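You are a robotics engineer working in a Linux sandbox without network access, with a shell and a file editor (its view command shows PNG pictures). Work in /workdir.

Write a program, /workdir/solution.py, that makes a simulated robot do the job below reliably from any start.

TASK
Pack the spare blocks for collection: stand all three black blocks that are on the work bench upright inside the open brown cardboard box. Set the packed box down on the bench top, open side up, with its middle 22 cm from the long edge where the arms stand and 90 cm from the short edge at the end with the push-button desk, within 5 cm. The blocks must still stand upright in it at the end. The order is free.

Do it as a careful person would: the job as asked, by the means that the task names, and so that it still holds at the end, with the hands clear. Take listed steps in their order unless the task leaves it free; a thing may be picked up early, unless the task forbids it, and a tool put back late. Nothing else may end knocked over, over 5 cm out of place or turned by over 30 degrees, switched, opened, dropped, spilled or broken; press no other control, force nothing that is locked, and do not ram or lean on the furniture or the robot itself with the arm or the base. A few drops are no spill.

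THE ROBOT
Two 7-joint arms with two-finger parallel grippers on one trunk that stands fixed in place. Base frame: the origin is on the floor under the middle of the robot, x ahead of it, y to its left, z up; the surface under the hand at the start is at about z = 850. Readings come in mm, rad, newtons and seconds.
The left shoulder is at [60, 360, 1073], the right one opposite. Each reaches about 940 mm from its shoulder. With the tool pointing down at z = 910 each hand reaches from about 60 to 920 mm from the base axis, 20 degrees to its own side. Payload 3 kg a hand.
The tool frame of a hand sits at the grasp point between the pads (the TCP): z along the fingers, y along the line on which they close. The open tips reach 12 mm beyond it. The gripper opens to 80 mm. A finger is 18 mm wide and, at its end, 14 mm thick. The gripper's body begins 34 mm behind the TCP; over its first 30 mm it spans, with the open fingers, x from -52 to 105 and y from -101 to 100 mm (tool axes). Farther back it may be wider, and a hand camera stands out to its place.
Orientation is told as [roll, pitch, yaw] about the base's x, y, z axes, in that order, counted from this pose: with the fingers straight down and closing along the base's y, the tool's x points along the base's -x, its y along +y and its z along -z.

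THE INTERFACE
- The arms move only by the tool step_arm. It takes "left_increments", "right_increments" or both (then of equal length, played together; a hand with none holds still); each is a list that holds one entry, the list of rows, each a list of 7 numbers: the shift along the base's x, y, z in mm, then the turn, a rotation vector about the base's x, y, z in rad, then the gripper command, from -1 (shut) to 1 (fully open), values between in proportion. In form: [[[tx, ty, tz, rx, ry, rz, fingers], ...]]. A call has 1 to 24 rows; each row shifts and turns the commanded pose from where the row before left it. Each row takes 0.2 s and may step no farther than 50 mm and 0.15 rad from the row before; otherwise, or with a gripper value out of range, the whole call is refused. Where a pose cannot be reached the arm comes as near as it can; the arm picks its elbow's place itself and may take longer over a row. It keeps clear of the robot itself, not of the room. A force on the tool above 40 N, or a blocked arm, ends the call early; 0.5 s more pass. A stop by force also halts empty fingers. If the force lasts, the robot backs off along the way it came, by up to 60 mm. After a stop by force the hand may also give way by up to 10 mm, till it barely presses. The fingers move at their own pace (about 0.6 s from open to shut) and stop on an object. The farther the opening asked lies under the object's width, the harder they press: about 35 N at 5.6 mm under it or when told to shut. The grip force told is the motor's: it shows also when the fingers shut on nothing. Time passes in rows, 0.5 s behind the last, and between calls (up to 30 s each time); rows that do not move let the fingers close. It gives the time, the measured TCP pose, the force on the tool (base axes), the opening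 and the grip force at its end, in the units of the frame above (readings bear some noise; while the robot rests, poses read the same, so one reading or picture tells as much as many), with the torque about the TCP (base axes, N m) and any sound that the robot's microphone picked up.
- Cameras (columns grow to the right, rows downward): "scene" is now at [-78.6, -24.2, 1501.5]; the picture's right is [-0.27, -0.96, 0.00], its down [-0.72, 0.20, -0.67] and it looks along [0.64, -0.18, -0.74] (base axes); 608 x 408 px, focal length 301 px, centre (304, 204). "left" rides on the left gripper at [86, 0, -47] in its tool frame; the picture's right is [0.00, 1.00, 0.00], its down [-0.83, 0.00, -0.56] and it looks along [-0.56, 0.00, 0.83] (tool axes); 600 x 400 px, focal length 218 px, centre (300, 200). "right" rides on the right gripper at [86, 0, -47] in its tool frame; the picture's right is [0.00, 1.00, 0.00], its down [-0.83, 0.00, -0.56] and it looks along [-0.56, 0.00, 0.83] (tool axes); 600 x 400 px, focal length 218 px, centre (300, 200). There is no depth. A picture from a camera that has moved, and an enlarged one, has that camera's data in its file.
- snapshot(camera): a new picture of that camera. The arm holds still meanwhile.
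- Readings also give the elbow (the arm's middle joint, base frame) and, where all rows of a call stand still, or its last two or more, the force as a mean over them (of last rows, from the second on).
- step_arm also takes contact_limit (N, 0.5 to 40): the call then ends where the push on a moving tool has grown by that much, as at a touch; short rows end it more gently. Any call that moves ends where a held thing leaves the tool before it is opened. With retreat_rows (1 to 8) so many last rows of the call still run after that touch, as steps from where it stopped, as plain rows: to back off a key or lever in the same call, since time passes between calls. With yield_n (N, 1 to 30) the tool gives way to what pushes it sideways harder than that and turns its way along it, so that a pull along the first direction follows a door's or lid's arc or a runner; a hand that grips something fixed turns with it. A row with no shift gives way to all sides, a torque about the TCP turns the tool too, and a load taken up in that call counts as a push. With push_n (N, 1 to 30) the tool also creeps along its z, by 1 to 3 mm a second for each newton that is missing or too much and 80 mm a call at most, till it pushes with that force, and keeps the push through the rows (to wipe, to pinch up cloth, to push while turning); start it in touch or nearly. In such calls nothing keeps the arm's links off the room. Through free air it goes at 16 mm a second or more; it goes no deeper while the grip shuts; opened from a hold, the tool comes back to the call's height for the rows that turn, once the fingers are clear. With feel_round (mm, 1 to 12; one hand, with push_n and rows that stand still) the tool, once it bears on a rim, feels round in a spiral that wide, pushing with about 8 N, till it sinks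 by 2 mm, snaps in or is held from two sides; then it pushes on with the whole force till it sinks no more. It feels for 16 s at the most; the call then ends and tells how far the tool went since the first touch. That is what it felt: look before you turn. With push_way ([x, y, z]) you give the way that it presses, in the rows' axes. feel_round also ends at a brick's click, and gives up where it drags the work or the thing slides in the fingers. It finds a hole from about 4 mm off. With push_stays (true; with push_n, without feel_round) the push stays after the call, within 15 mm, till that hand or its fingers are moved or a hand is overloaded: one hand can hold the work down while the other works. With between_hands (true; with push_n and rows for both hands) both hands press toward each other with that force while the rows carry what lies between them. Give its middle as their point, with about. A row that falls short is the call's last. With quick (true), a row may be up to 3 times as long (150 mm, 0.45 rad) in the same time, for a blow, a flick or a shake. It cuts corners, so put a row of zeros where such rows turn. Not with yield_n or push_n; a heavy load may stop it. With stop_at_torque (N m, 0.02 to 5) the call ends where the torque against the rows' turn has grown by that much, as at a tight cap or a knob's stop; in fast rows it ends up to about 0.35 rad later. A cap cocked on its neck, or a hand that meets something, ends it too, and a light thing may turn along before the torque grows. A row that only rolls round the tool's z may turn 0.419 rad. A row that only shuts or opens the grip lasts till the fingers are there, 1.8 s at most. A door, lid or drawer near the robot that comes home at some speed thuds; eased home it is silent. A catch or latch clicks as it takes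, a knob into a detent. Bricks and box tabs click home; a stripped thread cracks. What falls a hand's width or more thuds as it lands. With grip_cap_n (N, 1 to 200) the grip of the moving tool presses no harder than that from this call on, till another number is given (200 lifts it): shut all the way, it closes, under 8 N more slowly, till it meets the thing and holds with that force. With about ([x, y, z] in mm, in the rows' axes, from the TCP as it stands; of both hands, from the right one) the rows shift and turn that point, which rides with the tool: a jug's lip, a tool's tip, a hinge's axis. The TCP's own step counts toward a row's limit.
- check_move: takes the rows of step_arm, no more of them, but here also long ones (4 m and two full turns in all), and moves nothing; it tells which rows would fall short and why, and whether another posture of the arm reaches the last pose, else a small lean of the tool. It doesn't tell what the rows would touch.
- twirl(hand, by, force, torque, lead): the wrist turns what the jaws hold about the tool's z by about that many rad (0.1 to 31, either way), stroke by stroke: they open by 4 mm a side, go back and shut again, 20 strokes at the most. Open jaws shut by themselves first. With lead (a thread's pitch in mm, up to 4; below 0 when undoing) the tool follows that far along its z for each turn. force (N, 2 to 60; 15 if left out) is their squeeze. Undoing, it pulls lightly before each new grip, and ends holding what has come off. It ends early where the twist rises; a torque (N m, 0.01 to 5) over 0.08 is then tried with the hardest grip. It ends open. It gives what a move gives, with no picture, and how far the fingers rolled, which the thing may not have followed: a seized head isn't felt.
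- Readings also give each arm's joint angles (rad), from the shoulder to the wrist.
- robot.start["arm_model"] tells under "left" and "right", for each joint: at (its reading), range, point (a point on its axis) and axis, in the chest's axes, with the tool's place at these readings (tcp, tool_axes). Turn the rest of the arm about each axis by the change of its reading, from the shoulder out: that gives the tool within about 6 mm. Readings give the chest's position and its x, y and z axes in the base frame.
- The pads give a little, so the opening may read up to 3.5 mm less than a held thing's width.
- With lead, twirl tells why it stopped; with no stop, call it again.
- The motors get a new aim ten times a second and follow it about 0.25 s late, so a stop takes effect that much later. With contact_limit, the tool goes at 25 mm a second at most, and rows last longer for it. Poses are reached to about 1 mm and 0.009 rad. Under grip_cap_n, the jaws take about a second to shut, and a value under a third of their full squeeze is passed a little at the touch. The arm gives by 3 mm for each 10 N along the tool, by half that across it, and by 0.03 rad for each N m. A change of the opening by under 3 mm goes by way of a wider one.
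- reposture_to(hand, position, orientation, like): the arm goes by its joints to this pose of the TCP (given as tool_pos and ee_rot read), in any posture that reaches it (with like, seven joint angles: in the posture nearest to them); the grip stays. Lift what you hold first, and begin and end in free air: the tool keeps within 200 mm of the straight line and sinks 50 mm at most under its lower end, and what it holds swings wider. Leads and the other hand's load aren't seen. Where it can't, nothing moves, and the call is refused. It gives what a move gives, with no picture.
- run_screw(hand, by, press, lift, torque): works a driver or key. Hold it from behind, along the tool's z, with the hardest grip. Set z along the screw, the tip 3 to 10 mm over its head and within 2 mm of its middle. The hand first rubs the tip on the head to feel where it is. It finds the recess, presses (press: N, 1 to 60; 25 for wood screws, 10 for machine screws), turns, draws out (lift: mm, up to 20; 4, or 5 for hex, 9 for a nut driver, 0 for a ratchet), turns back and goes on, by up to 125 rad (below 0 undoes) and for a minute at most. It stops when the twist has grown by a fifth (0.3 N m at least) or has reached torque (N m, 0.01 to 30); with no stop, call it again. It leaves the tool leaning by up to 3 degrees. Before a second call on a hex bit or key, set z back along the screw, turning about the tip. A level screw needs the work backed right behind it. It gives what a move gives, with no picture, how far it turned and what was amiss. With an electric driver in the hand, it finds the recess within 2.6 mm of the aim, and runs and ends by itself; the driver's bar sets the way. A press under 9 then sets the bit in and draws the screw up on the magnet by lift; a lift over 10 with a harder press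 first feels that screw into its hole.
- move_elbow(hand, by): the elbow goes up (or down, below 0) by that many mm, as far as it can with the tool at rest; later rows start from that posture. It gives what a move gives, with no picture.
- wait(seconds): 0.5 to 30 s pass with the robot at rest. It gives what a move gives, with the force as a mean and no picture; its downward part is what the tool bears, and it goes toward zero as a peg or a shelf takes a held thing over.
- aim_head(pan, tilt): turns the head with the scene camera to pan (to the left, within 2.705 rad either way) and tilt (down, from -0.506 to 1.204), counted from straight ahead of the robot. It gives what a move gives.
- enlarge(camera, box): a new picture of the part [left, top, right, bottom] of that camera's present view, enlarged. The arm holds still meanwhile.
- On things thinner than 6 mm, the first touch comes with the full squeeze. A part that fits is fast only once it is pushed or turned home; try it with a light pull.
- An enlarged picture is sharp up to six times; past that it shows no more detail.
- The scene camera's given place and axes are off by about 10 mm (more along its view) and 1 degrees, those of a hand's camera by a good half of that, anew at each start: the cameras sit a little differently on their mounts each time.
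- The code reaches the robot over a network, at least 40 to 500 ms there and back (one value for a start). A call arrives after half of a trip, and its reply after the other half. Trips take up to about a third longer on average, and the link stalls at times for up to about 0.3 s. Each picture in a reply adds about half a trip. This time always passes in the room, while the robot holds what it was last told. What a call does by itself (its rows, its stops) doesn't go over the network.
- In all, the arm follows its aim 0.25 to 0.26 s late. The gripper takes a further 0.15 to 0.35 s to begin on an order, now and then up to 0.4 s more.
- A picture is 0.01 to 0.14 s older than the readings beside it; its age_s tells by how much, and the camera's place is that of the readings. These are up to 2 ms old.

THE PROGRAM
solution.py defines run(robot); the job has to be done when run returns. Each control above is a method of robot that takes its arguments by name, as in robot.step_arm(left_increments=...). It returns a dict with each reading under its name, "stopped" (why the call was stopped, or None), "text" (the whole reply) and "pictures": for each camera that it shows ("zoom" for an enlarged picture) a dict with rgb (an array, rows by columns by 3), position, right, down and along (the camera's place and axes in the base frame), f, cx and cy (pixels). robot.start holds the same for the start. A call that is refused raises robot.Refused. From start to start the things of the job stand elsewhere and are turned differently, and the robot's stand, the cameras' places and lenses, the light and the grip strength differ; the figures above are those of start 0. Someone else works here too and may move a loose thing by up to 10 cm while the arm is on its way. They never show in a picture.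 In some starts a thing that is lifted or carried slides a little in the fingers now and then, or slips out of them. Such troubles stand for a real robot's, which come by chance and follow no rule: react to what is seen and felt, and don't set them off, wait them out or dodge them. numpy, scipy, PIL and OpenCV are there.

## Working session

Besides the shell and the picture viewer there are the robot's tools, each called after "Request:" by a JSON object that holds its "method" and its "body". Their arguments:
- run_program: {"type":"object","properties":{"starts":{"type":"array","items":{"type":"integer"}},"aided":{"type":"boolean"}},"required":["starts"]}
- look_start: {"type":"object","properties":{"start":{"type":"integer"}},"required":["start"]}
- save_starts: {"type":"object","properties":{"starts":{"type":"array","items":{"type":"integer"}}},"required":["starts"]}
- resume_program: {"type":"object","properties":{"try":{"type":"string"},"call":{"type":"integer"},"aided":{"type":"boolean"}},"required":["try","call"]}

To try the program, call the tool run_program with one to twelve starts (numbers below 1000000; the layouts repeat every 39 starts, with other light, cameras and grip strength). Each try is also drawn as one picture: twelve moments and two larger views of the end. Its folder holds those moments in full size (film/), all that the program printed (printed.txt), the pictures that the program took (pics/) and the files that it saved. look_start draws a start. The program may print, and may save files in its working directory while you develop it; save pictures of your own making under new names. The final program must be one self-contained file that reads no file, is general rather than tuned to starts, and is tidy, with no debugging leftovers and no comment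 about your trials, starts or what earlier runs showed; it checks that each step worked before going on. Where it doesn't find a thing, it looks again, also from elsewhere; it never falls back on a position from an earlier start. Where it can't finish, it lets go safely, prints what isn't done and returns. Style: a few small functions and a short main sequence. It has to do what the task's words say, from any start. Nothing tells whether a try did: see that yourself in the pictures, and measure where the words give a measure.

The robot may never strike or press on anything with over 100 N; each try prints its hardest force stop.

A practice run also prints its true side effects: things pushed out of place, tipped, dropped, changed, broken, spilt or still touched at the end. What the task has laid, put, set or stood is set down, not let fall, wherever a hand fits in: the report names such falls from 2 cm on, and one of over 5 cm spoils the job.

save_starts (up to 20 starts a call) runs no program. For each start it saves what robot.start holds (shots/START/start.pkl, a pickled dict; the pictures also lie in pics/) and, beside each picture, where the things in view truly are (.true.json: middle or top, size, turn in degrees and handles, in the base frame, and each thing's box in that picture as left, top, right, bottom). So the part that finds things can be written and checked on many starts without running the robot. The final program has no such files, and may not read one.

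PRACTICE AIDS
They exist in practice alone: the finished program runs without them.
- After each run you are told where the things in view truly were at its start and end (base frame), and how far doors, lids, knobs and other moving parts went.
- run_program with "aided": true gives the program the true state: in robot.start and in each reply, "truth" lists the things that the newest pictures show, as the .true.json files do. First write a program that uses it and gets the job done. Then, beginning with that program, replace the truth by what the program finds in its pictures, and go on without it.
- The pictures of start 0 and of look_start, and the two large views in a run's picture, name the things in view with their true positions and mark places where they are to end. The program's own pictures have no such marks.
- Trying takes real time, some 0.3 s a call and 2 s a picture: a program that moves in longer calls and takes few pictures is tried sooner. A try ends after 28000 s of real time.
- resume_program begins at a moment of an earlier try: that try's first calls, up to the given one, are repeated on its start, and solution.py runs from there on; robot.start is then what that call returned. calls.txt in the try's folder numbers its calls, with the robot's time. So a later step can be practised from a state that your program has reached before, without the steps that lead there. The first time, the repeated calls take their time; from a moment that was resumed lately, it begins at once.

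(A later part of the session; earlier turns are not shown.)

```bash
cd /workdir; sed -n 1,420p core.py
```

```text
"""Stand three black blocks in the cardboard box and set the box down at its collection place.

The robot looks, does one thing, and looks again until the pictures show the job done.
Lengths are in mm, angles in rad. A hand pose is [x, y, z, roll, pitch, yaw] in the base frame.
"""
import heapq
import itertools
from dataclasses import dataclass, field, replace
from functools import cache, partial
from operator import itemgetter

import cv2
import numpy as np
from scipy.optimize import least_squares, minimize
from scipy.spatial.transform import Rotation

SIDE = {'left': 1, 'right': -1}
BENCH, BOX_FLOOR, RIM = 850, 856, 1010
BENCH_DEPTH = 800
FROM_CORNER = np.array([220, 900])           # the box's place, from the bench's front right corner
PACKING_X = 560                              # both hands reach into the box this far ahead
SLOTS = ((0, 44), (36, -44), (-36, -44))     # places in the box that leave room for the hand
OPEN, TRAVEL = 80, 1080                      # full opening, safe TCP height
QUARTER = np.pi / 2


class Setback(Exception):
    """A step did not work; the robot has to let go and look again."""


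class Slip(Setback):
    """The held thing has left the fingers."""


class Lost(Exception):
    """Something that the job needs cannot be found or reached."""


# ---------------------------------------------------------------- shapes

def corners(xs, ys, zs):
    return np.array(list(itertools.product(xs, ys, zs)), float)


def lattice(*ranges):
    return corners(*[np.linspace(a, b, int(abs(b - a) / 20) + 2) for a, b in ranges])


def spin(angle):
    return np.array([[np.cos(angle), -np.sin(angle)], [np.sin(angle), np.cos(angle)]])


def wrap(angle, period=2 * np.pi):
    return (angle + period / 2) % period - period / 2


BLOCK = np.vstack([corners((-36, 36), (-18, 18), (-48, 42)), corners((-36, 36), (-12, 12), (48,))])
LABEL = corners((-18, 18), (18,), (-45, -28))
# Which of a block's axes lie along x, y and z. A lying block's top end points along its x.
STANCES = {'upright': [0, 1, 2], 'flat': [2, 0, 1], 'on edge': [2, 1, 0]}
SHAPES = {kind: BLOCK[:, order] + [0, 0, BLOCK[:, order[2]].max()] for kind, order in STANCES.items()}
SHAPES['upside down'] = SHAPES['upright']
SHAPES['box'] = np.vstack([
    corners((-154, 154), (-114, 114), (0,)), corners((-158, 158), (-118, 118), (160,)),
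    corners((-173, 173), (-112, 112), (60,)), corners((-152, 152), (-133, 133), (60,))])
SLIDES = [spin(twelfth * np.pi / 6) @ [length, 0] for length in (50, 100) for twelfth in range(12)]
INNER, OUTER = np.array([150, 110]), np.array([158, 118])    # half sizes of the box at its rim
PAD = np.vstack([corners((-8.9, 8.9), (40.2, 48.4), (-6.3, 7.5)), corners((-5, 5), (40.2, 48.4), (10.5,))])
FINGER = np.vstack([corners((-9, 9), (0, width), (z,))
                    for width, z in ((14, 12), (14, -6), (20, -20), (26, -34))])
HAND = np.vstack([
    lattice((-16, 16), (-101, 101), (-34, -100)), lattice((-30, 30), (-80, 80), (-34, -100)),
    lattice((-52, 105), (-18, 18), (-34, -80)), corners((-45, 0, 45), (-45, 0, 45), (-120, -150)),
    corners((-70, 0, 70), (-70, 0, 70), (-180, -220, -260))])


@dataclass(frozen=True)
class Thing:
    """The box, or a block in one of its stances."""
    kind: str
    x: float
    y: float
    yaw: float
    foot: float = BENCH

    @property
    def xy(self):
        return np.array([self.x, self.y])

    @property
    def extent(self):
        """Half length, half width and height."""
        return SHAPES[self.kind].max(axis=0)

    @property
    def boxed(self):
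        return self.foot > BENCH

    def at(self, u, v):
        return self.xy + spin(self.yaw) @ [u, v]

    def local(self, points):
        return (np.asarray(points)[..., :2] - self.xy) @ spin(self.yaw)

    def place(self, points):
        return np.c_[points[:, :2] @ spin(self.yaw).T + self.xy, points[:, 2] + self.foot]

    def outline(self):
        return self.place(SHAPES[self.kind])

    def gap(self, xy):
        """Distance from the footprint."""
        return np.linalg.norm(np.maximum(abs(self.local(xy)) - self.extent[:2], 0), axis=-1)

    def offsets(self, points):
        """How far the points are beside and above the block, or the box's walls and hanging flaps."""
        side = self.gap(points)
        if self.kind == 'box':
            local = abs(self.local(points))
            flare = np.clip(0.16 * (RIM - points[:, 2:]), 0, 16)
            side = np.linalg.norm(np.maximum(local - OUTER - flare, 0), axis=1)
            side = np.maximum(side, (INNER - local).min(axis=1))
        return side, points[:, 2] - self.foot - self.extent[2]


# ---------------------------------------------------------------- hand poses

def tool_axes(pose):
    return Rotation.from_euler('xyz', pose[3:]).as_matrix() * [-1, 1, -1]


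def from_tool(pose, points):
    return pose[:3] + points @ tool_axes(pose).T


def to_tool(pose, points):
    return (points - pose[:3]) @ tool_axes(pose)


def hand_points(opening):
    finger = FINGER + [0, opening / 2, 0]
    return np.vstack([HAND, finger, finger * [1, -1, 1]])


def wrist(pose):
    return from_tool(pose, np.array([0, 0, -207]))


def wrist_middle(hand, xy):
    """The yaw at which the wrist is in the middle of its range."""
    return np.arctan2(xy[1] - 360 * SIDE[hand], xy[0] - 60) - SIDE[hand] * np.pi / 4


def hand_pose(hand, xy, z, yaw=0.0, pitch=0.0):
    middle = wrist_middle(hand, xy)
    return np.array([xy[0], xy[1], z, 0, pitch, middle + wrap(yaw - middle)])


def rest_pose(hand):
    return hand_pose(hand, (330, 550 * SIDE[hand]), 1250)


def at_height(pose, z):
    return np.r_[pose[:2], z, pose[3:]]


def strain(hand, pose):
    """How awkward a pose is for the arm; infinite if it is out of reach."""
    span = np.linalg.norm(wrist(pose) - [60, 360 * SIDE[hand], 1073])
    twist = abs(pose[5] - wrist_middle(hand, pose))
    if not 250 < span < 780 or twist > 2.65:
        return np.inf
    return (span - 500) ** 2 / 200 + 20 * twist ** 2


# ---------------------------------------------------------------- pictures

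def ramp(value, middle, half):
    return np.clip((value - middle) / half, -1, 1)


def hull_mask(pixels, shape):
    hull = cv2.convexHull(np.round(16 * pixels).astype(np.int32))
    return cv2.fillConvexPoly(np.zeros(shape, np.uint8), hull, 1, shift=4).view(bool)


def climb(score, start, steps):
    """The nearby maximum of score."""
    simplex = np.vstack([np.zeros(len(start)), np.eye(len(start))])
    for scale in (1, 0.3):
        best = minimize(lambda x: -score(start + x * steps * scale), simplex[0], method='Nelder-Mead',
                        options={'initial_simplex': simplex, 'xatol': 0.05, 'fatol': np.inf})
        start = start + best.x * steps * scale
    return start


@dataclass
class Camera:
    """The bench's colour in a hand camera, and how the camera is turned and shifted on its mount."""
    white: tuple = (1, 1, 1)
    turn: tuple = (0, 0, 0)
    shift: tuple = (0, 0, 0)


class View:
    """A hand camera's picture. Its masks run from 1 (yes) through 0 (cannot tell) to -1 (no)."""

    def __init__(self, picture, camera):
        self.axes = np.c_[picture['right'], picture['down'], picture['along']] @ Rotation.from_rotvec(camera.turn).as_matrix()
        self.eye = picture['position'] + self.axes @ camera.shift
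        self.focal, self.centre = picture['f'], np.array([picture['cx'], picture['cy']]) - 0.5
        self.colour = cv2.GaussianBlur(picture['rgb'].astype(np.float32), (0, 0), 0.7) / np.float32(camera.white)
        self.light = self.colour.mean(axis=2)
        red, green, blue = np.moveaxis(self.colour, 2, 0)
        warmth = red - blue
        hue = (red - green) / np.maximum(warmth, 0.05)
        tint = warmth / (self.light + 0.01)
        matt = cv2.morphologyEx(self.light, cv2.MORPH_OPEN, np.ones((3, 3)))
        dim = np.interp(matt, (0.25, 0.38, 0.5, 0.7), (1, 0.4, 0, -1))
        # A block's lettering and its bluish glints do not speak against it.
        lettering = cv2.morphologyEx(dim, cv2.MORPH_CLOSE, np.ones((9, 9)))
        glint = np.minimum(ramp(tint, -0.03, -0.03), ramp(matt, 0.9, -0.1))
        self.dark = np.minimum(np.maximum(dim, np.minimum(np.maximum(lettering, glint), 0)),
                               np.interp(warmth, (0.05, 0.09, 0.12, 0.16), (1, 0, -0.2, -1)))
        self.brown = np.minimum(ramp(warmth, 0.12, 0.06), ramp(abs(hue - 0.48), 0.17, -0.04))
        self.pale = np.minimum(ramp(self.light, 0.55, 0.1), ramp(tint, 0.13, -0.05))

    def project(self, points):
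        seen = (points - self.eye) @ self.axes
        return seen[:, :2] / np.maximum(seen[:, 2:], 5) * self.focal + self.centre

    def paint(self, points):
        """The pixels that the convex hull of the points covers."""
        return hull_mask(self.project(points), self.light.shape)

    def within(self, image, points):
        """The image's values inside the convex hull of the points."""
        pixels = self.project(points)
        (left, top), (right, bottom) = np.maximum([pixels.min(axis=0), pixels.max(axis=0) + 2], 0).astype(int)
        part = image[top:bottom, left:right]
        return part[hull_mask(pixels - [left, top], part.shape)] if part.size else np.zeros(0)

    def sample(self, image, points):
        """The image's values at the points, 0 outside the picture."""
        pixels = np.round(self.project(points)).astype(int)[:, ::-1] + 1
        row, column = np.clip(pixels, 0, np.add(self.light.shape, 1)).T
        return np.pad(image, 1)[row, column]

    def discount(self, corner, pose, opening):
        """Leave out the fingers, and the floor and machines beyond the bench."""
        bench = self.paint(corners((corner[0] + 4, corner[0] + BENCH_DEPTH), (corner[1], 1000), (BENCH,)))
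        self.brown[bench & (self.dark > 0)] = 0
        finger = FINGER * [1.5, 1.4, 1.1] + [0, opening / 2 - 3, 0]
        for mask in (self.dark, self.brown):
            mask[~bench & (mask > 0)] = 0
            for part in (finger, finger * [1, -1, 1], corners((-50, 36), (-100, 100), (-32,))):
                mask[self.paint(from_tool(pose, part))] = 0
        return self


def mount_turn(pictures):
    """How the camera is turned on its mount: the rays to a feature seen twice have to meet."""
    sift, sights, pairs = cv2.SIFT_create(contrastThreshold=0.02, enable_precise_upscale=True), [], []
    for picture in pictures:
        view, (spots, looks) = View(picture, Camera()), sift.detectAndCompute(picture['rgb'], None)
        sights.append((view, np.array([[*(spot.pt - view.centre) / view.focal, 1] for spot in spots]), looks))
    for (one, rays, looks), (other, other_rays, other_looks) in itertools.combinations(sights, 2):
        i, j = np.array([(best.queryIdx, best.trainIdx) for best, second in cv2.BFMatcher().knnMatch(
            looks, other_looks, k=2) if best.distance < 0.7 * second.distance]).T
        moved = np.linalg.norm(rays[i] - other_rays[j], axis=1) > 0.05
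        pairs.append((one, rays[i[moved]], other, other_rays[j[moved]]))

    def misses(turn):
        matrix, pixels = Rotation.from_rotvec(turn).as_matrix(), [50 * turn]
        for one, rays, other, other_rays in pairs:
            normals = np.cross(rays @ (one.axes @ matrix).T, other.eye - one.eye)
            miss = np.sum(normals * (other_rays @ (other.axes @ matrix).T), axis=1) / np.linalg.norm(normals, axis=1)
            pixels.append(miss * other.focal)
        return np.concatenate(pixels)

    rough = least_squares(misses, np.zeros(3), loss='cauchy', f_scale=2).x
    return least_squares(misses, rough, loss='cauchy', f_scale=0.4).x


def mount_shift(pictures, pose, camera):
    """How far the camera sits from its given place, told by the dark finger pads; None if unclear."""
    view = View(dict(pictures[-1], rgb=np.max([picture['rgb'] for picture in pictures], axis=0)), camera)
    pads = [from_tool(pose, PAD * [1, side, 1]) for side in (1, -1)]
    dark = ramp(view.light / np.percentile(view.light[240:370, 110:490], 6), 1.6, -0.3)

    def covered(shift):
        return np.concatenate([view.within(dark, pad - view.axes @ shift) for pad in pads])

    shift = climb(lambda shift: covered(shift).sum(), max(corners(*[(-8, 0, 8)] * 3), key=lambda s: covered(s).sum()), 4)
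    return shift if covered(shift).mean() > 0.4 else None


def bench_corner(views):
    """The front right corner of the pale bench top; None if unclear."""
    xs, ys = np.arange(100, 480, 2.0), np.arange(-1250, -650, 2.0)
    pale = np.mean([view.sample(view.pale, corners(xs, ys, (BENCH,))) for view in views], axis=0)
    pale = pale.reshape(len(xs), len(ys))
    total = pale[::-1, ::-1].cumsum(axis=0).cumsum(axis=1)[::-1, ::-1]
    i, j = np.unravel_index(total.argmax(), total.shape)
    clear = i > 10 and j > 10 and max(pale[i - 10:i, j:].mean(), pale[i:, j - 10:j].mean()) < 0 < total[i, j]
    return np.array([xs[i], ys[j]]) if clear else None


# A layer is a view together with the mask in which a thing is sought.

def cover(layers, thing):
    outline = thing.outline()
    return sum(view.within(mask, outline).sum() for view, mask in layers)


def match(layers, thing):
    """How fully the thing's outline is filled in the two views that show it best."""
    filled = [view.within(mask, thing.outline()) for view, mask in layers]
    return np.mean(sorted(pixels.sum() / max(len(pixels), 400) for pixels in filled)[-2:])


def fit(layers, guess, inertia=0.0):
    """Shift and turn the guess until its outline fits; inertia holds it where the views say nothing."""
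    start, scale = np.array([guess.x, guess.y, guess.yaw]), np.array([1, 1, guess.extent[0]])

    def score(x):
        return cover(layers, Thing(guess.kind, *x, guess.foot)) - inertia * np.sum(((x - start) * scale) ** 2)

    return Thing(guess.kind, *climb(score, start, 10 / scale), guess.foot)


def search(layers, kinds, seeds, foot, tries=2):
    """The best fitting thing near any of the seed points; None if the masks show none."""
    votes = np.array([view.sample(mask, seeds) for view, mask in layers])
    seeds = seeds[(votes.max(axis=0) > 0.5) & (votes.min(axis=0) > -0.5)]
    if not len(seeds):
        return None
    score, fits = partial(cover, layers), []
    for kind in kinds:
        guesses = [max((Thing(kind, x, y, yaw, foot) for x, y, _ in seeds[::1 + len(seeds) // 60]), key=score)
                   for yaw in np.arange(8) * np.pi / 8]
        best = guesses.index(max(guesses, key=score))
        fits += [fit(layers, guesses[best - turn]) for turn in range(0, 8, 8 // tries)]
    return max(fits, key=score)


def without(layers, things):
    """The layers with the pixels that these things explain set aside."""
    for thing in things:
        layers = [(view, mask * ~view.paint(thing.outline())) for view, mask in layers]
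    return layers


def box_layers(views):
    return [(view, view.brown) for view in views]


def block_layers(views, box, boxed):
    """The dark masks for blocks in the box, or else around it. Pixels that refute a block count double."""
    layers = []
    for view in views:
        mouth = view.paint(box.place(corners((-152, 152), (-112, 112), (RIM - BENCH,))))
        hidden = ~mouth if boxed else mouth | view.paint(box.outline()) & (view.dark < 0)
        layers.append((view, np.minimum(view.dark, 2 * view.dark) * ~hidden))
    return layers


def find_box(views, corner):
    seeds = corners(corner[0] + np.arange(100, 720, 40), np.arange(-600, 600, 40), (BENCH + 90,))
    box = search(box_layers(views), ['box'], seeds, BENCH, tries=8)
    if box and match(box_layers(views), box) > 0.35:
        return replace(box, yaw=QUARTER + wrap(box.yaw - QUARTER, np.pi))
    return None


def arrange(layers, seeds, foot, blocks):
    """Add blocks while dark pixels call for them, and revise each beside the others: (evidence, block) pairs."""
    def best_beside(others, seeds):
        for other in others:
            seeds = seeds[other.gap(seeds) > 12]
        block = search(without(layers, others), STANCES, seeds, foot)
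        return [block] if block and all(other.gap(block.xy) > 8 for other in others) else []

    def evidence(block):
        return match(without(layers, set(blocks) - {block}), block)

    while len(blocks) < 3 and (more := [block for block in best_beside(blocks, seeds) if evidence(block) > 0.2]):
        blocks = blocks + more
    for _ in range(len(blocks) * min(len(blocks), 2)):
        block, *blocks = blocks
        rest, near = without(layers, blocks), np.linalg.norm(seeds[:, :2] - block.xy, axis=1) < 30
        blocks.append(max(fit(rest, block), *best_beside(blocks, seeds[near]), block, key=partial(cover, rest)))
    return [(evidence(block), block) for block in blocks]


def find_blocks(views, box, corner):
    """The three blocks, or as many of them as the views show."""
    def explained(found):
        blocks = [block for _, block in found]
        return sum(cover(without(inside, blocks[:i]), block) - 300 for i, block in enumerate(blocks))

    inside, outside = block_layers(views, box, True), block_layers(views, box, False)
    seeds = corners(corner[0] + np.arange(10, 700, 12), np.arange(corner[1], 900, 12), (BENCH + 28,))
    boxed = (abs(box.local(seeds)) < INNER).all(axis=1)
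    slots = [Thing('upright', *box.at(*slot), box.yaw + QUARTER, BOX_FLOOR) for slot in SLOTS]
    starts = {(), tuple(block for block in slots if match(inside, block) > 0.2)}
    found = max((arrange(inside, seeds[boxed], BOX_FLOOR, list(start)) for start in starts), key=explained)
    found += arrange(outside, seeds[~boxed & (seeds[:, 0] < corner[0] + 580)], BENCH, [])
    found.sort(key=lambda pair: -pair[0])
    return [top_end_first(views, block) for evidence, block in found[:3] if evidence > 0.25]


def lettering(views, block, end):
    """How clearly white lettering shows near the block's foot (end 1) or near its top (end -1)."""
    clearest, order = 0, STANCES[block.kind]
    for view, face in itertools.product(views, (1, -1)):
        label = block.place((LABEL * [1, face, end])[:, order] + [0, 0, block.extent[2] / 2])
        normal = np.diff(block.place(np.array([[0, 0, 0], [0, face, 0]])[:, order]), axis=0)[0]
        sight = view.eye - label.mean(axis=0)
        if sight @ normal > 0.25 * np.linalg.norm(sight):
```

```bash
cd /workdir; sed -n 420,800p core.py
```

```text
        if sight @ normal > 0.25 * np.linalg.norm(sight):
            strokes = cv2.morphologyEx(view.light, cv2.MORPH_TOPHAT, np.ones((9, 9))) * (view.dark >= 0)
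            pixels = view.within(strokes, label)
            clearest = max(clearest, pixels.sum() / max(len(pixels), 30))
    return clearest


def top_end_first(views, block):
    """Tell a block's ends apart by the lettering at its foot. A lying block's x points to its top."""
    foot, top = lettering(views, block, 1), lettering(views, block, -1)
    if block.kind != 'upright':
        return replace(block, yaw=block.yaw + np.pi * (top > foot))
    return replace(block, kind='upside down', yaw=wrap(block.yaw, np.pi)) if top > foot + 0.11 else block


# ---------------------------------------------------------------- the robot

class Bot:
    """The two arms and their cameras."""

    def __init__(self, robot):
        self.robot, self.state = robot, robot.start
        self.aim = {hand: self.pose(hand) for hand in SIDE}
        self.opening = dict.fromkeys(SIDE, OPEN)
        self.holding = []
        self.cameras, self.corner = {}, None

    def pose(self, hand):
        position, (roll, pitch, yaw) = self.state[hand + '_tool_pos'], self.state[hand + '_ee_rot']
        return hand_pose(hand, position, position[2], yaw, pitch) + [0, 0, 0, roll, 0, 0]

    def width(self, hand):
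        return self.state[hand + '_gripper_width']

    def rows(self, hand, poses):
        poses = np.vstack([self.aim[hand], poses])
        turns = Rotation.from_euler('xyz', poses[:, 3:])
        rows = np.c_[np.diff(poses[:, :3], axis=0), (turns[1:] * turns[:-1].inv()).as_rotvec(),
                     np.full(len(poses) - 1, self.opening[hand] / 40 - 1)]
        return {hand + '_increments': [rows.tolist()]}

    def can_reach(self, hand, path):
        """Whether the hand can follow the path while the other one makes way."""
        rows = {}
        for arm in SIDE:
            stops = np.vstack([self.aim[arm], path if arm == hand else [rest_pose(arm)] * len(path)])
            rows.update(self.rows(arm, np.vstack([np.linspace(a, b, 24 // len(path) + 1)[1:]
                                                  for a, b in zip(stops, stops[1:])])))
        return not self.robot.check_move(**rows).get(hand + ' hand would fall short')

    def play(self, paths, step=45, **options):
        """Send the hands through their waypoints together; True if the move was stopped."""
        paths = {hand: np.vstack([self.aim[hand], path]) for hand, path in paths.items()}
        legs = np.max([np.maximum(np.linalg.norm(np.diff(path[:, :3], axis=0), axis=1) / step,
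                                  np.linalg.norm(np.diff(path[:, 3:], axis=0), axis=1) / 0.135)
                       for path in paths.values()], axis=0)
        knots = np.r_[0, np.cumsum(legs + 1e-6)]
        pace = np.cumsum(np.r_[0.5, np.ones(int(knots[-1])), 0.5, 0])
        for times in np.split(pace / pace[-1] * knots[-1], range(24, len(pace), 24)):
            rows = {}
            for hand, path in paths.items():
                poses = np.array([np.interp(times, knots, values) for values in path.T]).T
                rows.update(self.rows(hand, poses))
                self.aim[hand] = poses[-1]
            self.state = self.robot.step_arm(**rows, **options)
            if self.state['stopped'] or 'push_n' in options:
                self.aim.update({hand: self.pose(hand) for hand in paths})
            if any(self.width(hand) < 4 or 'left the tool' in (self.state['stopped'] or '') for hand in self.holding):
                raise Slip('the load slipped')
            if self.state['stopped']:
                return True
        return False

    def drift(self, paths, step=45):
        """A move through free air that may fall short."""
        self.play(paths, step)
        self.aim.update({hand: self.pose(hand) for hand in paths})

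    def move(self, paths, step=45):
        """A move that has to arrive."""
        stopped = self.play(paths, step)
        errors = np.array([self.pose(hand) - self.aim[hand] for hand in paths])
        if stopped or np.any(abs(errors) > [8, 8, 8, 0.06, 0.06, 0.06]):
            self.aim.update({hand: self.pose(hand) for hand in paths})
            raise Setback('an arm did not arrive')

    def feel(self, poses, force=5):
        """Go slowly to the poses; True if a touch ended the move."""
        return self.play({hand: [pose] for hand, pose in poses.items()}, contact_limit=force)

    def go_above(self, poses):
        """Bring the hands over the poses at a safe height, and an idle hand out of the way."""
        self.move({hand: [at_height(poses[hand], TRAVEL) if hand in poses else rest_pose(hand)] for hand in SIDE})

    def jaws(self, openings):
        self.opening.update({hand: min(opening, OPEN) for hand, opening in openings.items()})
        rows = {}
        for hand in openings:
            rows.update(self.rows(hand, [self.aim[hand]]))
        self.state = self.robot.step_arm(**rows)

    def grip(self, hand, width):
        self.jaws({hand: 0})
        if not -8 < self.width(hand) - width < 8:
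            raise Setback('the grip missed')
        self.holding.append(hand)

    def let_go(self, hands):
        """Open a little, draw straight up, and open fully."""
        self.holding = []
        self.jaws({hand: self.width(hand) + 10 for hand in hands})
        self.drift({hand: [at_height(self.aim[hand], self.aim[hand][2] + 35)] for hand in hands}, step=15)
        self.drift({hand: [at_height(self.aim[hand], max(TRAVEL, self.aim[hand][2]))] for hand in hands})
        self.jaws(dict.fromkeys(hands, OPEN))

    def withdraw(self):
        """Set down whatever is still held and take the hands clear."""
        loaded, self.holding = [hand for hand in self.holding if self.width(hand) > 4], []
        if loaded:
            self.feel({hand: at_height(self.aim[hand], BENCH + 15) for hand in loaded})
        low = [hand for hand in SIDE if self.aim[hand][2] < TRAVEL - 10 or self.opening[hand] < OPEN]
        if low:
            self.let_go(low)

    def picture(self, hand):
        return self.robot.snapshot(camera=hand)['pictures'][hand]

    def look(self, hand):
        view = View(self.picture(hand), self.cameras[hand])
        return view.discount(self.corner, self.pose(hand), self.width(hand))

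    def spread(self, x, y, half, z, pitch):
        """Hold the hands up on either side of (x, y)."""
        self.drift({hand: [hand_pose(hand, (x, y + side * half), z, 0, pitch)] for hand, side in SIDE.items()})

    def look_from(self, *viewpoint):
        self.spread(*viewpoint)
        return [self.look(hand) for hand in SIDE]


def calibrate(bot):
    """Learn each camera's colour and mounting, and where the bench's corner is."""
    pictures = {hand: [] for hand in SIDE}
    strip = lattice((380, 520), (-800, 800), (BENCH, BENCH))
    for count, (x, half, z) in enumerate(((430, 520, 1250), (430, 560, 1110), (420, 660, 1180), (400, 780, 1230),
                                          (330, 720, 1250), (480, 620, 1230), (360, 850, 1200))):
        bot.spread(x, 0, half, z, 0.3)
        for hand, taken in pictures.items():
            taken.append(bot.picture(hand))
        if count < 3:
            continue
        for hand, taken in pictures.items():
            views = [View(picture, Camera()) for picture in taken]
            colours = np.hstack([[view.sample(view.colour[..., i], strip) for i in range(3)] for view in views])
            camera = Camera(np.median(colours[:, colours.any(axis=0)], axis=1), mount_turn(taken))
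            bot.cameras[hand] = replace(camera, shift=mount_shift(taken, bot.pose(hand), camera))
        if all(camera.shift is not None for camera in bot.cameras.values()):
            bot.corner = bench_corner([View(picture, bot.cameras['right']) for picture in pictures['right'][2:]])
            if bot.corner is not None:
                return
    raise Lost('the corner of the bench was not found')


def look_into(bot, box):
    """Views of the box from both sides and from straight above."""
    x, hand = min(box.x + 10, 660), 'left' if box.y > 0 else 'right'
    views = bot.look_from(x, box.y, 150, 1200, 0.2)
    bot.spread(x, box.y - 150 * SIDE[hand], 150, 1200, 0.2)
    return views + [bot.look(hand)]


def survey(bot, thorough):
    """Find the box and the blocks, from more viewpoints as long as any is missing."""
    views, box, blocks = [], None, []
    for count, viewpoint in enumerate(((330, 0, 240, 1250, 0), (400, 0, 620, 1250, 0.2), (600, 0, 330, 1250, 0.3))):
        views += bot.look_from(*viewpoint)
        if not box:
            rough = find_box(views, bot.corner)
            above = look_into(bot, rough) if rough else []
            box = rough and find_box(above, bot.corner)
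            views += above
        blocks = find_blocks(views, box, bot.corner) if box else []
        lying = any(block.kind != 'upright' for block in blocks)
        if len(blocks) == 3 and not thorough and (count > 0 or not lying):
            break
    if not blocks:
        raise Setback('no block was found' if box else 'the box was not found')
    return Scene(box, blocks, bot.corner)


# ---------------------------------------------------------------- planning

@dataclass
class Scene:
    box: Thing
    blocks: list
    corner: np.ndarray
    stood: set = None                        # the slots in which the robot has set a block down

    def others(self, block):
        return [other for other in self.blocks if other is not block]

    def offsets(self, points, block):
        """How far the points are beside and above the box and all blocks but one."""
        return np.hstack([thing.offsets(points) for thing in [self.box] + self.others(block)])

    def clearance(self, points, block):
        """Least distance of the points from the bench, the box and all blocks but one."""
        return min(points[:, 2].min() - BENCH, np.linalg.norm(np.maximum(self.offsets(points, block), 0), axis=0).min())

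    def box_way(self, xy):
        """The box's poses on its way to xy, where it is turned along the bench."""
        shifts = [Thing('box', *point, self.box.yaw) for point in np.linspace(self.box.xy, xy, 6)]
        return shifts + [Thing('box', *xy, yaw) for yaw in np.linspace(self.box.yaw, QUARTER, 9)[1:]]

    def packing_way(self):
        """As box_way, to where the box is packed; only the box as it stands if that is near enough."""
        place = np.array([PACKING_X, self.corner[1] + FROM_CORNER[1]])
        ready = np.linalg.norm(self.box.xy - place) < 25 and abs(self.box.yaw - QUARTER) < 0.2
        return [self.box] if ready else self.box_way(place)

    def strays(self):
        """The blocks that are too near the bench's edge, the box's way or its packing place."""
        way = self.packing_way()
        return [block for block in self.blocks if not block.boxed and (
            block.x < self.corner[0] + 130 or way[-1].gap(block.xy) < 115 or min(box.gap(block.xy) for box in way) < 70)]

    def free_spots(self, block, room):
        """Other places on the front strip of the bench, with room around them and for the strays that follow."""
        way = self.packing_way()
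        spots = self.corner + corners((150, 180), np.arange(250, 1640, 35), (0,))[:, :2]
        side = np.sign(spots[:, 1] - way[-1].y)
        queue = sum(side == np.sign(other.y - way[-1].y) for other in self.strays() if other is not block)
        free = np.min([box.gap(spots) for box in way], axis=0) > room + 160 * queue
        for other in self.others(block):
            free &= other.gap(spots) > (100 if block.kind == 'upright' else 150)
        return spots[free & (np.linalg.norm(spots - block.xy, axis=1) > 50)]

    def slot_of(self, block):
        """The slot in which the block stands upright, if any."""
        return next((slot for slot in SLOTS if block.kind == 'upright' and block.boxed
                     and np.linalg.norm(self.box.at(*slot) - block.xy) < 28), None)

    def askew(self, block):
        """How far a standing block's ends are from where its slot would have them."""
        turn = wrap(block.yaw - self.box.yaw - QUARTER, np.pi)
        return np.linalg.norm(self.box.at(*self.slot_of(block)) - block.xy) + 30 * abs(turn)


@dataclass(frozen=True)
class Grip:
    """How a hand holds a block: ahead of its middle, above its foot, turned and pitched."""
    hand: str
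    ahead: float
    height: float
    turn: float
    pitch: float

    def on(self, block):
        yaw = block.yaw + self.turn
        xy = block.xy + spin(yaw) @ [self.ahead, 0]
        return hand_pose(self.hand, xy, block.foot + self.height, yaw, self.pitch)

    def width(self, block):
        return 2 * block.extent[round(self.turn / QUARTER + 1) % 2]

    def snug(self, block):
        """The least opening with which the fingers pass the block."""
        return min(self.width(block) + 12, OPEN)

    def body(self, block):
        return from_tool(self.on(block), hand_points(self.snug(block)))


@dataclass(order=True)
class Move:
    """A block's move to its target, where the hand ends in the given pose."""
    cost: float
    block: Thing = field(compare=False)
    grip: Grip = field(compare=False)
    target: Thing = field(compare=False)
    end: np.ndarray = field(compare=False)
    path: list = field(compare=False, default=None)


def grips(block):
    """The ways in which a hand can hold the block from above."""
    upright = block.kind == 'upright'
    turns = np.arange(0, 4, 1 if upright else 2) * QUARTER
    for hand, turn, pitch in itertools.product(SIDE, turns, (0, 0.35, -0.35)):
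        depth = 14 if block.kind == 'flat' else 18 if pitch else 23
        for ahead in (0,) if upright or pitch else (0, 22, -22):
            yield Grip(hand, ahead, block.extent[2] - depth, turn, pitch)


# A way to move a block is its grip, the grip as it is at the target, and the target.

def shifting(block, targets):
    """Ways to move the block, as it is, to one of the targets."""
    return [(grip, grip, target) for grip in grips(block) for target in targets]


def raising(scene, block):
    """Ways to turn a block's top end upward where it is, by swinging the hand through a quarter turn."""
    ahead, up, kind, turn = {'flat': (25, 3, 'upright', QUARTER), 'on edge': (25, 20, 'upright', 0),
                             'upside down': (20, 25, 'on edge', 0)}[block.kind]
    target = Thing(kind, block.x, block.y, block.yaw + turn)
    for hand in SIDE:
        first = Grip(hand, ahead, block.extent[2] / 2 + up, 0, QUARTER / 2)
        last = Grip(hand, -up, target.extent[2] / 2 + ahead, -turn, -QUARTER / 2)
        wrists = np.array([wrist(first.on(block)), wrist(last.on(target))])
        if scene.clearance(wrists, block) > 125 and max(block.x, wrists[0, 0]) < scene.corner[0] + 230:
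            yield first, last, target


def packing(scene, block, spread=1.0):
    """Ways to stand an upright block in a slot that no other block has been given."""
    box, taken = scene.box, scene.stood - {scene.slot_of(block)}
    return shifting(block, [Thing('upright', *box.at(spread * u, spread * v), box.yaw + turn, BOX_FLOOR)
                            for u, v in SLOTS if (u, v) not in taken for turn in (QUARTER, -QUARTER)])


def squeezing(scene, block):
    """Ways to pack the block a little nearer to the walls."""
    return packing(scene, block, spread=1.15)


def parking(scene, block, room=130):
    """Ways to move a block to a free spot; a lying one is laid with its top end away from the box."""
    spots = scene.free_spots(block, room)
    if block.kind == 'upright':
        return shifting(block, [Thing('upright', *spot, yaw) for spot in spots for yaw in (0, np.pi)])
    return shifting(block, [Thing(block.kind, *spot, np.sign(spot[1] - scene.box.y) * QUARTER) for spot in spots])


def laying(scene, block):
    """Ways to park a lying block so far from the box that it can be raised there."""
    return parking(scene, block, room=280)


def courses(scene, move):
    """The chains of poses by which a move may go. The back of the bench holds other things."""
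    block, target, edge = move.block, move.target, scene.corner[0]
    start, end = move.grip.on(block), move.end
    if block.boxed and target.boxed or block.kind != target.kind:
        return [[start, end]]
    if block.boxed or target.boxed:
        x, y, z = (end if block.boxed else start)[:3]
        beside_box = np.r_[min(x, edge + 180), scene.box.y + 300 * np.sign(y - scene.box.y), z, end[3:]]
        free = all(other.gap(beside_box) > 100 for other in scene.others(block))
        return [[start, end]] + [[start, beside_box, end]] * free
    lanes = [[start, np.r_[x, start[1:]], np.r_[x, end[1:]], end] for x in (edge + 110, edge + 225)]
    return lanes + [[start, end]] * bool(block.x < edge + 240)


def route(scene, move):
    """The lowest path on which the hand and the block pass everything, and its price."""
    def swept(first, last):
        return np.vstack([from_tool(pose, points) for pose in np.linspace(first, last, 12)])

    def leg(first, last):
        passing = swept(first, last)
        side, above = scene.offsets(passing, block)
        lift = np.max(28 - above[side < margin], initial=block.foot + least - passing[:, 2].min())
        brink = max(scene.corner[0] + 110 - first[0], 0)
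        price = lift * (1 + np.linalg.norm((last - first)[:2]) / 100 + brink / 20)
        return price, [at_height(pose, pose[2] + lift) for pose in (first, last)]

    block, start, end = move.block, move.grip.on(move.block), move.end
    load = to_tool(start, block.place(lattice(*zip(block.extent * [-1, -1, 0], block.extent))))
    points = np.vstack([hand_points(40), load])
    side, above = scene.offsets(np.vstack([from_tool(pose, points) for pose in (start, end)]), block)
    least = 32 if block.kind == 'flat' else 20
    margin = max(np.min(0.8 * side[above < 0], initial=14), 2)
    options = [list(map(leg, stops, stops[1:])) for stops in courses(scene, move)]
    prices, paths = zip(*min(options, key=lambda legs: sum(price for price, _ in legs)))
    return sum(prices), sum(paths, [])


def plan(bot, scene, block, ways, shuffle):
    """The easiest of the ways that is clear and in reach; None if there is none."""
```

```bash
cd /workdir; sed -n '800,$p' core.py; cat tail.py
```

```text
    """The easiest of the ways that is clear and in reach; None if there is none."""
    @cache
    def effort(grip):
        room = scene.clearance(grip.body(block), block)
        if room < 3:
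            return np.inf
        return (strain(grip.hand, grip.on(block)) + 600 * abs(grip.pitch) + 8 * grip.width(block) + 3 * abs(grip.ahead)
                + 60 * max(14 - room, 0) + shuffle * np.random.rand())

    queue, refused = [], []
    for grip, last_grip, target in ways:
        if effort(grip) < np.inf:
            start, end = grip.on(block), last_grip.on(target)
            cost = effort(grip) + strain(grip.hand, end) + np.linalg.norm((end - start) * [1, 1, 0, 0, 0, 100])
            heapq.heappush(queue, Move(cost, block, grip, target, end))
    while queue and queue[0].cost < np.inf:
        move = heapq.heappop(queue)
        grip, start, end = move.grip, move.grip.on(block), move.end
        if refused.count(grip) > 2:
            continue
        if not move.path:
            points = from_tool(end, hand_points(grip.snug(block) - 2))
            if scene.clearance(np.vstack([points, move.target.outline() + [0, 0, 9]]), block) > 4:
                price, path = route(scene, move)
                heapq.heappush(queue, replace(move, cost=move.cost + price, path=path))
        elif bot.can_reach(grip.hand, [at_height(start, TRAVEL), start, *move.path, end, at_height(end, TRAVEL)]):
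            return move
        else:
            refused.append(grip)
    return None


def slides_inside(scene, block):
    """Shifts that would let a hand get at a block in the box, with their prices."""
    for slide in SLIDES + [part * (scene.box.xy - block.xy) for part in (1, 0.6, 0.3)]:
        moved = replace(block, x=block.x + slide[0], y=block.y + slide[1])
        if (abs(scene.box.local(moved.outline())) < INNER).all():
            waist = block.place(lattice(*zip(block.extent * [-1, -1, 0.5], block.extent * [1, 1, 0.5])))
            rubs = sum(scene.clearance(waist + [*part * slide, 0], block) == 0 for part in (0.3, 0.6, 1))
            room = max(scene.clearance(grip.body(moved), block) for grip in grips(block))
            yield 60 * rubs - 15 * min(room, 14) + np.linalg.norm(moved.xy - scene.box.xy), slide


def slides_outside(scene, block):
    """Shifts that would give a block on the bench more room, with their prices."""
    for slide in SLIDES:
        ahead, way = block.x + slide[0] - scene.corner[0], np.linspace(block.xy, block.xy + slide, 4)
        gaps = np.min([thing.gap(way) for thing in [scene.box] + scene.others(block)], axis=0)
        if gaps.min() > min(gaps[0] - 5, 60):
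            yield 4 * max(ahead - 220, 0) - 3 * min(ahead, 180, gaps[-1]), slide


def drag_plan(bot, scene, block, shuffle):
    """Where a fingertip can press on a block, and how it slides the block along; None if it cannot."""
    slides = (slides_inside if block.boxed else slides_outside)(scene, block)
    options = sorted(((price + shuffle * np.random.rand(), slide) for price, slide in slides), key=itemgetter(0))[:6]
    presses = []
    for hand, (u, v, _), eighth, pitch, finger in itertools.product(
            SIDE, corners((-1, 0, 1), (-1, 0, 1), (0,)) * (block.extent - 9), range(8), (0, -0.3, -0.5), (0, 47, -47)):
        yaw, opening = scene.box.yaw + eighth * np.pi / 4, OPEN if finger else 0
        start = hand_pose(hand, block.at(u, v) + spin(yaw) @ [0, finger], block.foot + block.extent[2] + 13, yaw, pitch)
        room = scene.clearance(from_tool(start, hand_points(opening)), block)
        cost = strain(hand, start) / 4 + np.hypot(u, v) + 100 * abs(pitch) + abs(finger) + 15 * max(10 - room, 0)
        cost += shuffle * np.random.rand()
        if room > 3 and cost < np.inf:
            presses += [(cost + price, hand, opening, start, np.r_[slide, 0, 0, 0, 0]) for price, slide in options]
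    for _, hand, opening, start, slide in sorted(presses, key=itemgetter(0)):
        if (scene.clearance(from_tool(start + slide, hand_points(opening)), block) > 3 and bot.can_reach(
                hand, [at_height(start, TRAVEL), start, start + slide, at_height(start + slide, TRAVEL)])):
            return hand, opening, start, slide
    return None


# ---------------------------------------------------------------- actions

def take(bot, scene, block, grip):
    """Go down to the block, looking again on the way, and grip it."""
    hand, others = grip.hand, scene.others(block)
    bot.go_above({hand: grip.on(block)})
    if scene.clearance(from_tool(grip.on(block), hand_points(OPEN)), block) < 14:
        bot.jaws({hand: grip.snug(block)})
    for z in (1050, block.foot + block.extent[2] + 32):
        pose = at_height(grip.on(block), z)
        if bot.feel({hand: pose}) if z < 1050 else bot.move({hand: [pose]}):
            raise Setback('the hand met something')
        layers = without(block_layers([bot.look(hand)], scene.box, block.boxed), others)
        seen = fit(layers, block, inertia=1)
        if match(layers, seen) < 0.2 or np.linalg.norm(seen.xy - block.xy) > 20:
            raise Setback('the block has been moved')
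        block = seen
    bot.move({hand: [at_height(grip.on(block), z)]}, step=10)
    if bot.feel({hand: grip.on(block)}):
        raise Setback('the hand met something')
    bot.grip(hand, grip.width(block))


def lower(bot, hand, pose, boxed):
    """Lower the held block by feel; True if it came to rest at the height of the pose."""
    slow = pose[2] + (115 if boxed else 25)
    if bot.aim[hand][2] > slow:
        bot.move({hand: [at_height(pose, slow)]}, step=25)
    return bot.feel({hand: at_height(pose, pose[2] - 10)}, force=4) and bot.pose(hand)[2] < pose[2] + 28


def box_offset(bot, box, hands, loads=()):
    """How far the box stands from where it was seen before."""
    layers = without(box_layers([bot.look(hand) for hand in hands]), loads)
    return np.linalg.norm(fit(layers, box, inertia=3).xy - box.xy)


def sag(bot, hand, load):
    """How far the load, an outline in the tool's axes, has slid down in the fingers."""
    view, outline = View(bot.picture(hand), bot.cameras[hand]), from_tool(bot.pose(hand), load)
    return max(range(-10, 40, 3), key=lambda drop: view.within(view.dark, outline - [0, 0, drop]).sum())


def carry_over_rim(bot, scene, move, path):
    """Carry the block over its slot, as long as it sits well in the fingers; True if the box is still there."""
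    hand, target = move.grip.hand, move.target
    for poses in filter(len, (path[:-2], path[-2:-1])):
        bot.move({hand: poses}, step=40)
        if sag(bot, hand, to_tool(move.end, target.outline())) > 12:
            raise Slip('the block has slid in the fingers')
    bot.move({hand: path[-1:]}, step=40)
    load = replace(target, foot=target.foot + path[-1][2] - move.end[2])
    return box_offset(bot, scene.box, [hand], [load]) < 18


def transfer(bot, scene, move):
    """Carry a block to its target, or back to where it was if it cannot be set down there."""
    hand, block, target = move.grip.hand, move.block, move.target
    take(bot, scene, block, move.grip)
    scene.stood.discard(scene.slot_of(block))
    start, free = bot.aim[hand], True
    path = [at_height(start, move.path[0][2])] + move.path[1:]
    if target.boxed and not block.boxed:
        free = carry_over_rim(bot, scene, move, path)
    else:
        bot.move({hand: path}, step=40)
    if not free or not lower(bot, hand, move.end, target.boxed):
        bot.move({hand: path[::-1]}, step=40)
        lower(bot, hand, start, block.boxed)
        bot.let_go([hand])
        raise Setback('the place for the block was not free')
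    bot.let_go([hand])
    scene.stood.update({scene.slot_of(target)} - {None})


def drag(bot, scene, blocks, shuffle):
    """Press on one of the blocks with the fingertips and slide it to where it has more room."""
    for block in blocks:
        if way := drag_plan(bot, scene, block, shuffle):
            break
    else:
        raise Setback('no hand can get at a block')
    hand, opening, start, slide = way
    bot.go_above({hand: start})
    bot.jaws({hand: opening})
    touched = bot.feel({hand: at_height(start, block.foot + 35)})
    if not touched or bot.aim[hand][2] > block.foot + 135:
        raise Setback('the fingers did not land on the block')
    press = {'step': 6, 'push_n': 8, 'push_way': [0, 0, -1]}
    bot.play({hand: [bot.aim[hand]]}, **press)
    bot.play({hand: [bot.aim[hand] + slide]}, contact_limit=16, **press)
    bot.let_go([hand])


def carry_box(bot, scene, way):
    """Carry the box along the way: by one long wall if it is empty, else by both short walls."""
    def poses(holds, box, z):
        return {hand: hand_pose(hand, box.at(u, v), z, box.yaw + turn) for hand, u, v, turn in holds}

    def effort(holds):
        return max(strain(*item) for box in way for item in poses(holds, box, 1040).items())

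    empty = not any(block.boxed for block in scene.blocks)
    options = [[('left', 157, 0, -QUARTER), ('right', -157, 0, -QUARTER)]]
    if empty:
        options = [[(hand, u, v, turn)] for hand, u, v, turn in itertools.product(SIDE, (0,), (117, -117), (0, np.pi))]
    holds = min(options, key=effort)
    hands = [hold[0] for hold in holds]
    bot.go_above(poses(holds, way[0], TRAVEL))
    if box_offset(bot, way[0], hands) > 18:
        raise Setback('the box has been moved')
    if bot.feel(poses(holds, way[0], 985)):
        raise Setback('a hand met the box')
    for hand in hands:
        bot.grip(hand, 14)
    steps = [poses(holds, box, 1012 if empty else 1000) for box in way]
    bot.move({hand: [steps[0][hand]] for hand in hands}, step=8)
    bot.move({hand: [step[hand] for step in steps[1:]] for hand in hands}, step=20)
    bot.feel(poses(holds, way[-1], 978))
    bot.let_go(hands)


# ---------------------------------------------------------------- the job

def wishes(scene):
    """What would bring the job on, most useful first: a kind of move, and the blocks that it is for."""
    def upright(blocks):
        return [block for block in blocks if block.kind == 'upright']

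    def lying(blocks):
        return [block for block in blocks if block.kind != 'upright']

    inside, stray = [block for block in scene.blocks if block.boxed], scene.strays()
    fallen = [block for block in inside if scene.slot_of(block) not in scene.stood]
    ready = [block for block in scene.blocks if block not in inside + stray]
    if fallen:
        return [(packing, upright(fallen)), (laying, lying(fallen)), (parking, fallen), (parking, inside)]
    if len(scene.packing_way()) > 1:
        return [(laying, lying(stray)), (parking, stray)]
    return [(packing, upright(ready)), (squeezing, upright(ready)), (raising, lying(ready)),
            (laying, lying(ready + stray)), (parking, stray),
            (packing, [block for block in inside if upright(ready) and scene.askew(block) > 10])]


def best_move(bot, scene, shuffle):
    """The easiest move of the most useful kind that can be made; None if there is none."""
    for kind, blocks in wishes(scene):
        moves = [move for block in blocks if (move := plan(bot, scene, block, kind(scene, block), shuffle))]
        if moves:
            return min(moves)
    return None


def pack_and_deliver(bot):
    """Look and act until the packed box stands at its place; return the number of blocks in it."""
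    goal = bot.corner + FROM_CORNER
    stood, delivered, misses, drags = set(), False, 0, 0
    for _ in range(80):
        try:
            scene = replace(survey(bot, thorough=misses > 1), stood=stood)
            stood &= {scene.slot_of(block) for block in scene.blocks}
            packed = len(stood) == len(scene.blocks)
            if packed and delivered and np.linalg.norm(scene.box.xy - goal) < 20:
                return len(stood)
            wanted, delivered = [block for _, blocks in wishes(scene) for block in blocks], False
            if packed or not wanted:
                carry_box(bot, scene, scene.box_way(goal) if packed else scene.packing_way())
                delivered = packed
            elif misses % 3 < 2 and (move := best_move(bot, scene, 300 * misses)):
                transfer(bot, scene, move)
                drags = 0
            else:
                drags += 1
                drag(bot, scene, wanted, 60 * (drags - 1))
            misses = 0
        except Setback as setback:
            print(f'Looking again: {setback}.')
            bot.withdraw()
            misses += not isinstance(setback, Slip)
            if misses > 8:
                break
    raise Lost('the blocks are not all packed, or the box is not at its place')


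def run(robot):
    bot = Bot(robot)
    try:
        calibrate(bot)
        count = pack_and_deliver(bot)
        print('Done.' if count == 3 else f'Not done: only {count} of the three blocks were found and packed.')
    except (Lost, robot.Refused) as reason:
        bot.withdraw()
        print(f'Not done: {reason}.')


# ================================================================ practice harness
import pickle, time
np.set_printoptions(suppress=True, precision=1, linewidth=200)
Thing.__repr__ = lambda s: f'<{s.kind} {s.x:.0f} {s.y:.0f} {np.degrees(s.yaw):.0f}{" in" if s.boxed else ""}>'
Grip.__repr__ = lambda s: f'[{s.hand} a{s.ahead} h{s.height:.0f} t{np.degrees(s.turn):.0f} p{s.pitch:.2f}]'
LIMIT = 28
DEV = dict(log=[], truth=[], bot=None)
_picture = Bot.picture
def picture(self, hand):
    r = self.robot.snapshot(camera=hand); p = r['pictures'][hand]; DEV['truth'] = r.get('truth', []); DEV['bot'] = self
    if 'truth' in r:
        DEV['log'].append(dict(cam=hand, pic=dict(p, rgb=cv2.imencode('.png', p['rgb'])[1]), truth=r['truth'], pose=self.pose(hand), width=self.width(hand), t=self.state['time_s'], tag=DEV.get('tag')))
    return p
Bot.picture = picture
def traced(name, show):
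    f = globals()[name]
    def g(*a, **k):
        old = DEV.get('tag'); DEV['tag'] = name
        show(*a, **k)
        try: return f(*a, **k)
        finally: DEV['tag'] = old
    globals()[name] = g
def now(): return f"{DEV['bot'].state['time_s']:.0f}s #{len(DEV['log'])}"
_survey = survey
def survey(bot, thorough):
    DEV['n'] = DEV.get('n', 0) + 1
    if DEV['n'] > LIMIT: raise Lost('practice limit')
    DEV['tag'] = 'survey'; n = len(DEV['log']); t0 = time.process_time(); scene = _survey(bot, thorough); T = {}
    for l in DEV['log'][n:]:
        for t in l['truth']:
            if t['name'] == 'black block' and not any(k != 'box' and np.linalg.norm(np.subtract(k, t['centre'])) < 10 for k in T): T[tuple(t['centre'])] = t
            if t['name'] == 'open cardboard box': T.setdefault('box', t)
            if t['name'] == 'ship carton': T['box'] = dict(t, centre=t['top'])
    out = []
    if 'box' in T:
        t = T.pop('box'); out.append(f"box {scene.box.xy - t['centre'][:2]} {np.degrees(wrap(scene.box.yaw - np.radians(t['yaw']), np.pi)):.1f}")
    for t in T.values():
        b = min(scene.blocks, key=lambda b: np.linalg.norm(b.xy - t['centre'][:2]), default=None)
        h = t['foot_top_z'][1] - t['foot_top_z'][0]
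        kind = 'upright' if t['tilt'] < 4 else 'flat' if abs(t['tilt'] - 90) < 4 and h < 42 else 'on edge' if abs(t['tilt'] - 90) < 4 and abs(h - 72) < 4 else 'ODD'
        if b is None or np.linalg.norm(b.xy - t['centre'][:2]) > 8 or kind != b.kind or abs(b.foot - t['foot_top_z'][0]) > 3:
            out.append(f"WRONG {kind} {t['centre']} yaw {t['yaw']} tilt {t['tilt']} z {t['foot_top_z']}")
        else: out.append(f"{b.xy - t['centre'][:2]} {np.degrees(wrap(b.yaw - np.radians(t['yaw']), QUARTER)):.0f}")
    print(now(), 'SURVEY', scene.box, scene.blocks, '|', '; '.join(out), f'cpu {time.process_time() - t0:.1f}')
    DEV['cpu'] = time.process_time()
    return scene
traced('transfer', lambda bot, scene, m: print(now(), '  MOVE', m.block, m.grip, '->', m.target, 'lifts', [round(p[2] - m.end[2]) for p in m.path[::2]], 'lane', round(m.path[1][0] - scene.corner[0]), f'cpu {time.process_time() - DEV["cpu"]:.1f}'))
_drag_plan = drag_plan
def drag_plan(bot, scene, block, shuffle):
    r = _drag_plan(bot, scene, block, shuffle); print(now(), '  DRAG', block, r and (*r[:3], r[3][:2]), f'cpu {time.process_time() - DEV["cpu"]:.1f}'); return r
traced('carry_box', lambda bot, scene, way: print(now(), '  BOX', way[0], way[-1]))
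traced('take', lambda *a: None)
traced('box_offset', lambda *a: None)
_withdraw = Bot.withdraw
def withdraw(self):
    print(now(), '  at', [(self.pose(h), self.width(h)) for h in SIDE if self.pose(h)[2] < 1200], (self.state['stopped'] or '')[:90]); _withdraw(self)
Bot.withdraw = withdraw
_calibrate = calibrate
def calibrate(bot):
    DEV['tag'] = 'cal'; _calibrate(bot)
    be = [t for l in DEV['log'] for t in l['truth'] if t['name'] == 'work bench']
    print(now(), 'CAL', [(np.degrees(c.turn).round(2).tolist(), c.shift) for c in bot.cameras.values()], bot.corner, 'goal error', be and bot.corner + FROM_CORNER - np.array(be[0]['top'][:2]) + 200)
_run = run
def run(robot):
    try: _run(robot)
    finally:
        b = DEV['bot']; print(now(), 'END cpu', round(time.process_time())); print(' ' * 3000 + '.')
        if DEV['log']: pickle.dump(dict(log=DEV['log'], cameras={h: vars(c) for h, c in b.cameras.items()}, corner=b.corner), open('log.pkl', 'wb'))
DROPS, CHANCE, NEAR, FAR, BOXDROP, FLIP = 0, 0.7, 70, 170, 0, False
_transfer, _move = transfer, Bot.move
def transfer(bot, scene, m):
    DEV['drop'] = m.target.boxed and not m.block.boxed and DEV.get('drops', 0) < DROPS and np.random.rand() < CHANCE
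    try: _transfer(bot, scene, m)
    finally: DEV['drop'] = False
def move(self, paths, step=45):
    if DEV.get('drop') and self.holding:
        (hand, P), = paths.items(); a, b = P[-2:]; self.play({hand: P[:-1]}, 40); n = np.linalg.norm((b - a)[:2]); d = np.random.uniform(NEAR, FAR)
        DEV['drops'] = DEV.get('drops', 0) + 1; at = lambda s: b + (a - b) * np.clip(s / n, 0, 1)
        self.play({hand: [a, at(d + 60)]}, 40); self.holding = []; self.opening[hand] = 70
        self.play({hand: [at(d - 60), at(d - 60) + [0, 0, 1, 0, 0, 0]]}, 40); print(now(), f'  INJECTED {d:.0f}'); raise Slip('injected')
    if DEV.get('tag') == 'carry_box' and step == 20 and np.random.rand() < BOXDROP and DEV.get('bd', 0) < 2:
        DEV['bd'] = DEV.get('bd', 0) + 1; n = np.random.randint(1, 6); self.play({h: p[:n] for h, p in paths.items()}, 20)
        hand = np.random.choice(list(paths)); self.holding.remove(hand); self.opening[hand] = 50
        self.play({h: p[n:n + 2] for h, p in paths.items()}, 20); self.opening[hand] = 0; self.play({h: [self.aim[h] + [0, 0, 0.1, 0, 0, 0]] for h in paths})
        print(now(), '  INJECTED box', hand, n); raise Slip('injected')
    _move(self, paths, step)
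Bot.move = move
_top = top_end_first
def top_end_first(views, block):
    b = _top(views, block)
    return replace(b, yaw=b.yaw + np.pi) if FLIP and b.kind in ('flat', 'on edge') and not DEV.get('flipped') else b
_transfer2 = transfer
def transfer(bot, scene, m):
    _transfer2(bot, scene, m)
    if m.block.kind != m.target.kind: DEV['flipped'] = True
_play, _lower = Bot.play, lower
def play(self, paths, step=45, **o):
    try: return _play(self, paths, step, **o)
    finally:
        s = self.state['stopped']
        if s and 'left the tool' not in s and ('contact_limit' not in o or max(np.linalg.norm(self.state[h + '_force']) for h in paths) > 20):
            print(now(), '  STOP', s[:150], [(self.pose(h), self.width(h), self.state[h + '_force']) for h in paths], o)
Bot.play = play
def lower(bot, hand, pose, boxed):
    r = _lower(bot, hand, pose, boxed); dz = bot.pose(hand)[2] - pose[2]
    if not r or abs(dz + 1) > 5 or VERBOSE: print(now(), f'  LOWER {r} dz {dz:.1f} width {bot.width(hand)}', bot.state[hand + '_force'], (bot.state['stopped'] or '')[:100])
    return r
VERBOSE = False
_sag = sag
def sag(bot, hand, load):
    old, DEV['tag'] = DEV.get('tag'), 'sag'; r = _sag(bot, hand, load); DEV['tag'] = old
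    T = [round(bot.pose(hand)[2] - t['centre'][2] - 25) for t in DEV['truth'] if t['name'] == 'black block' and np.linalg.norm(bot.pose(hand)[:2] - t['centre'][:2]) < 30]
    if r > 5 or T and abs(T[0] - r) > 5: print(now(), '  SAG', r, T)
    return r
```

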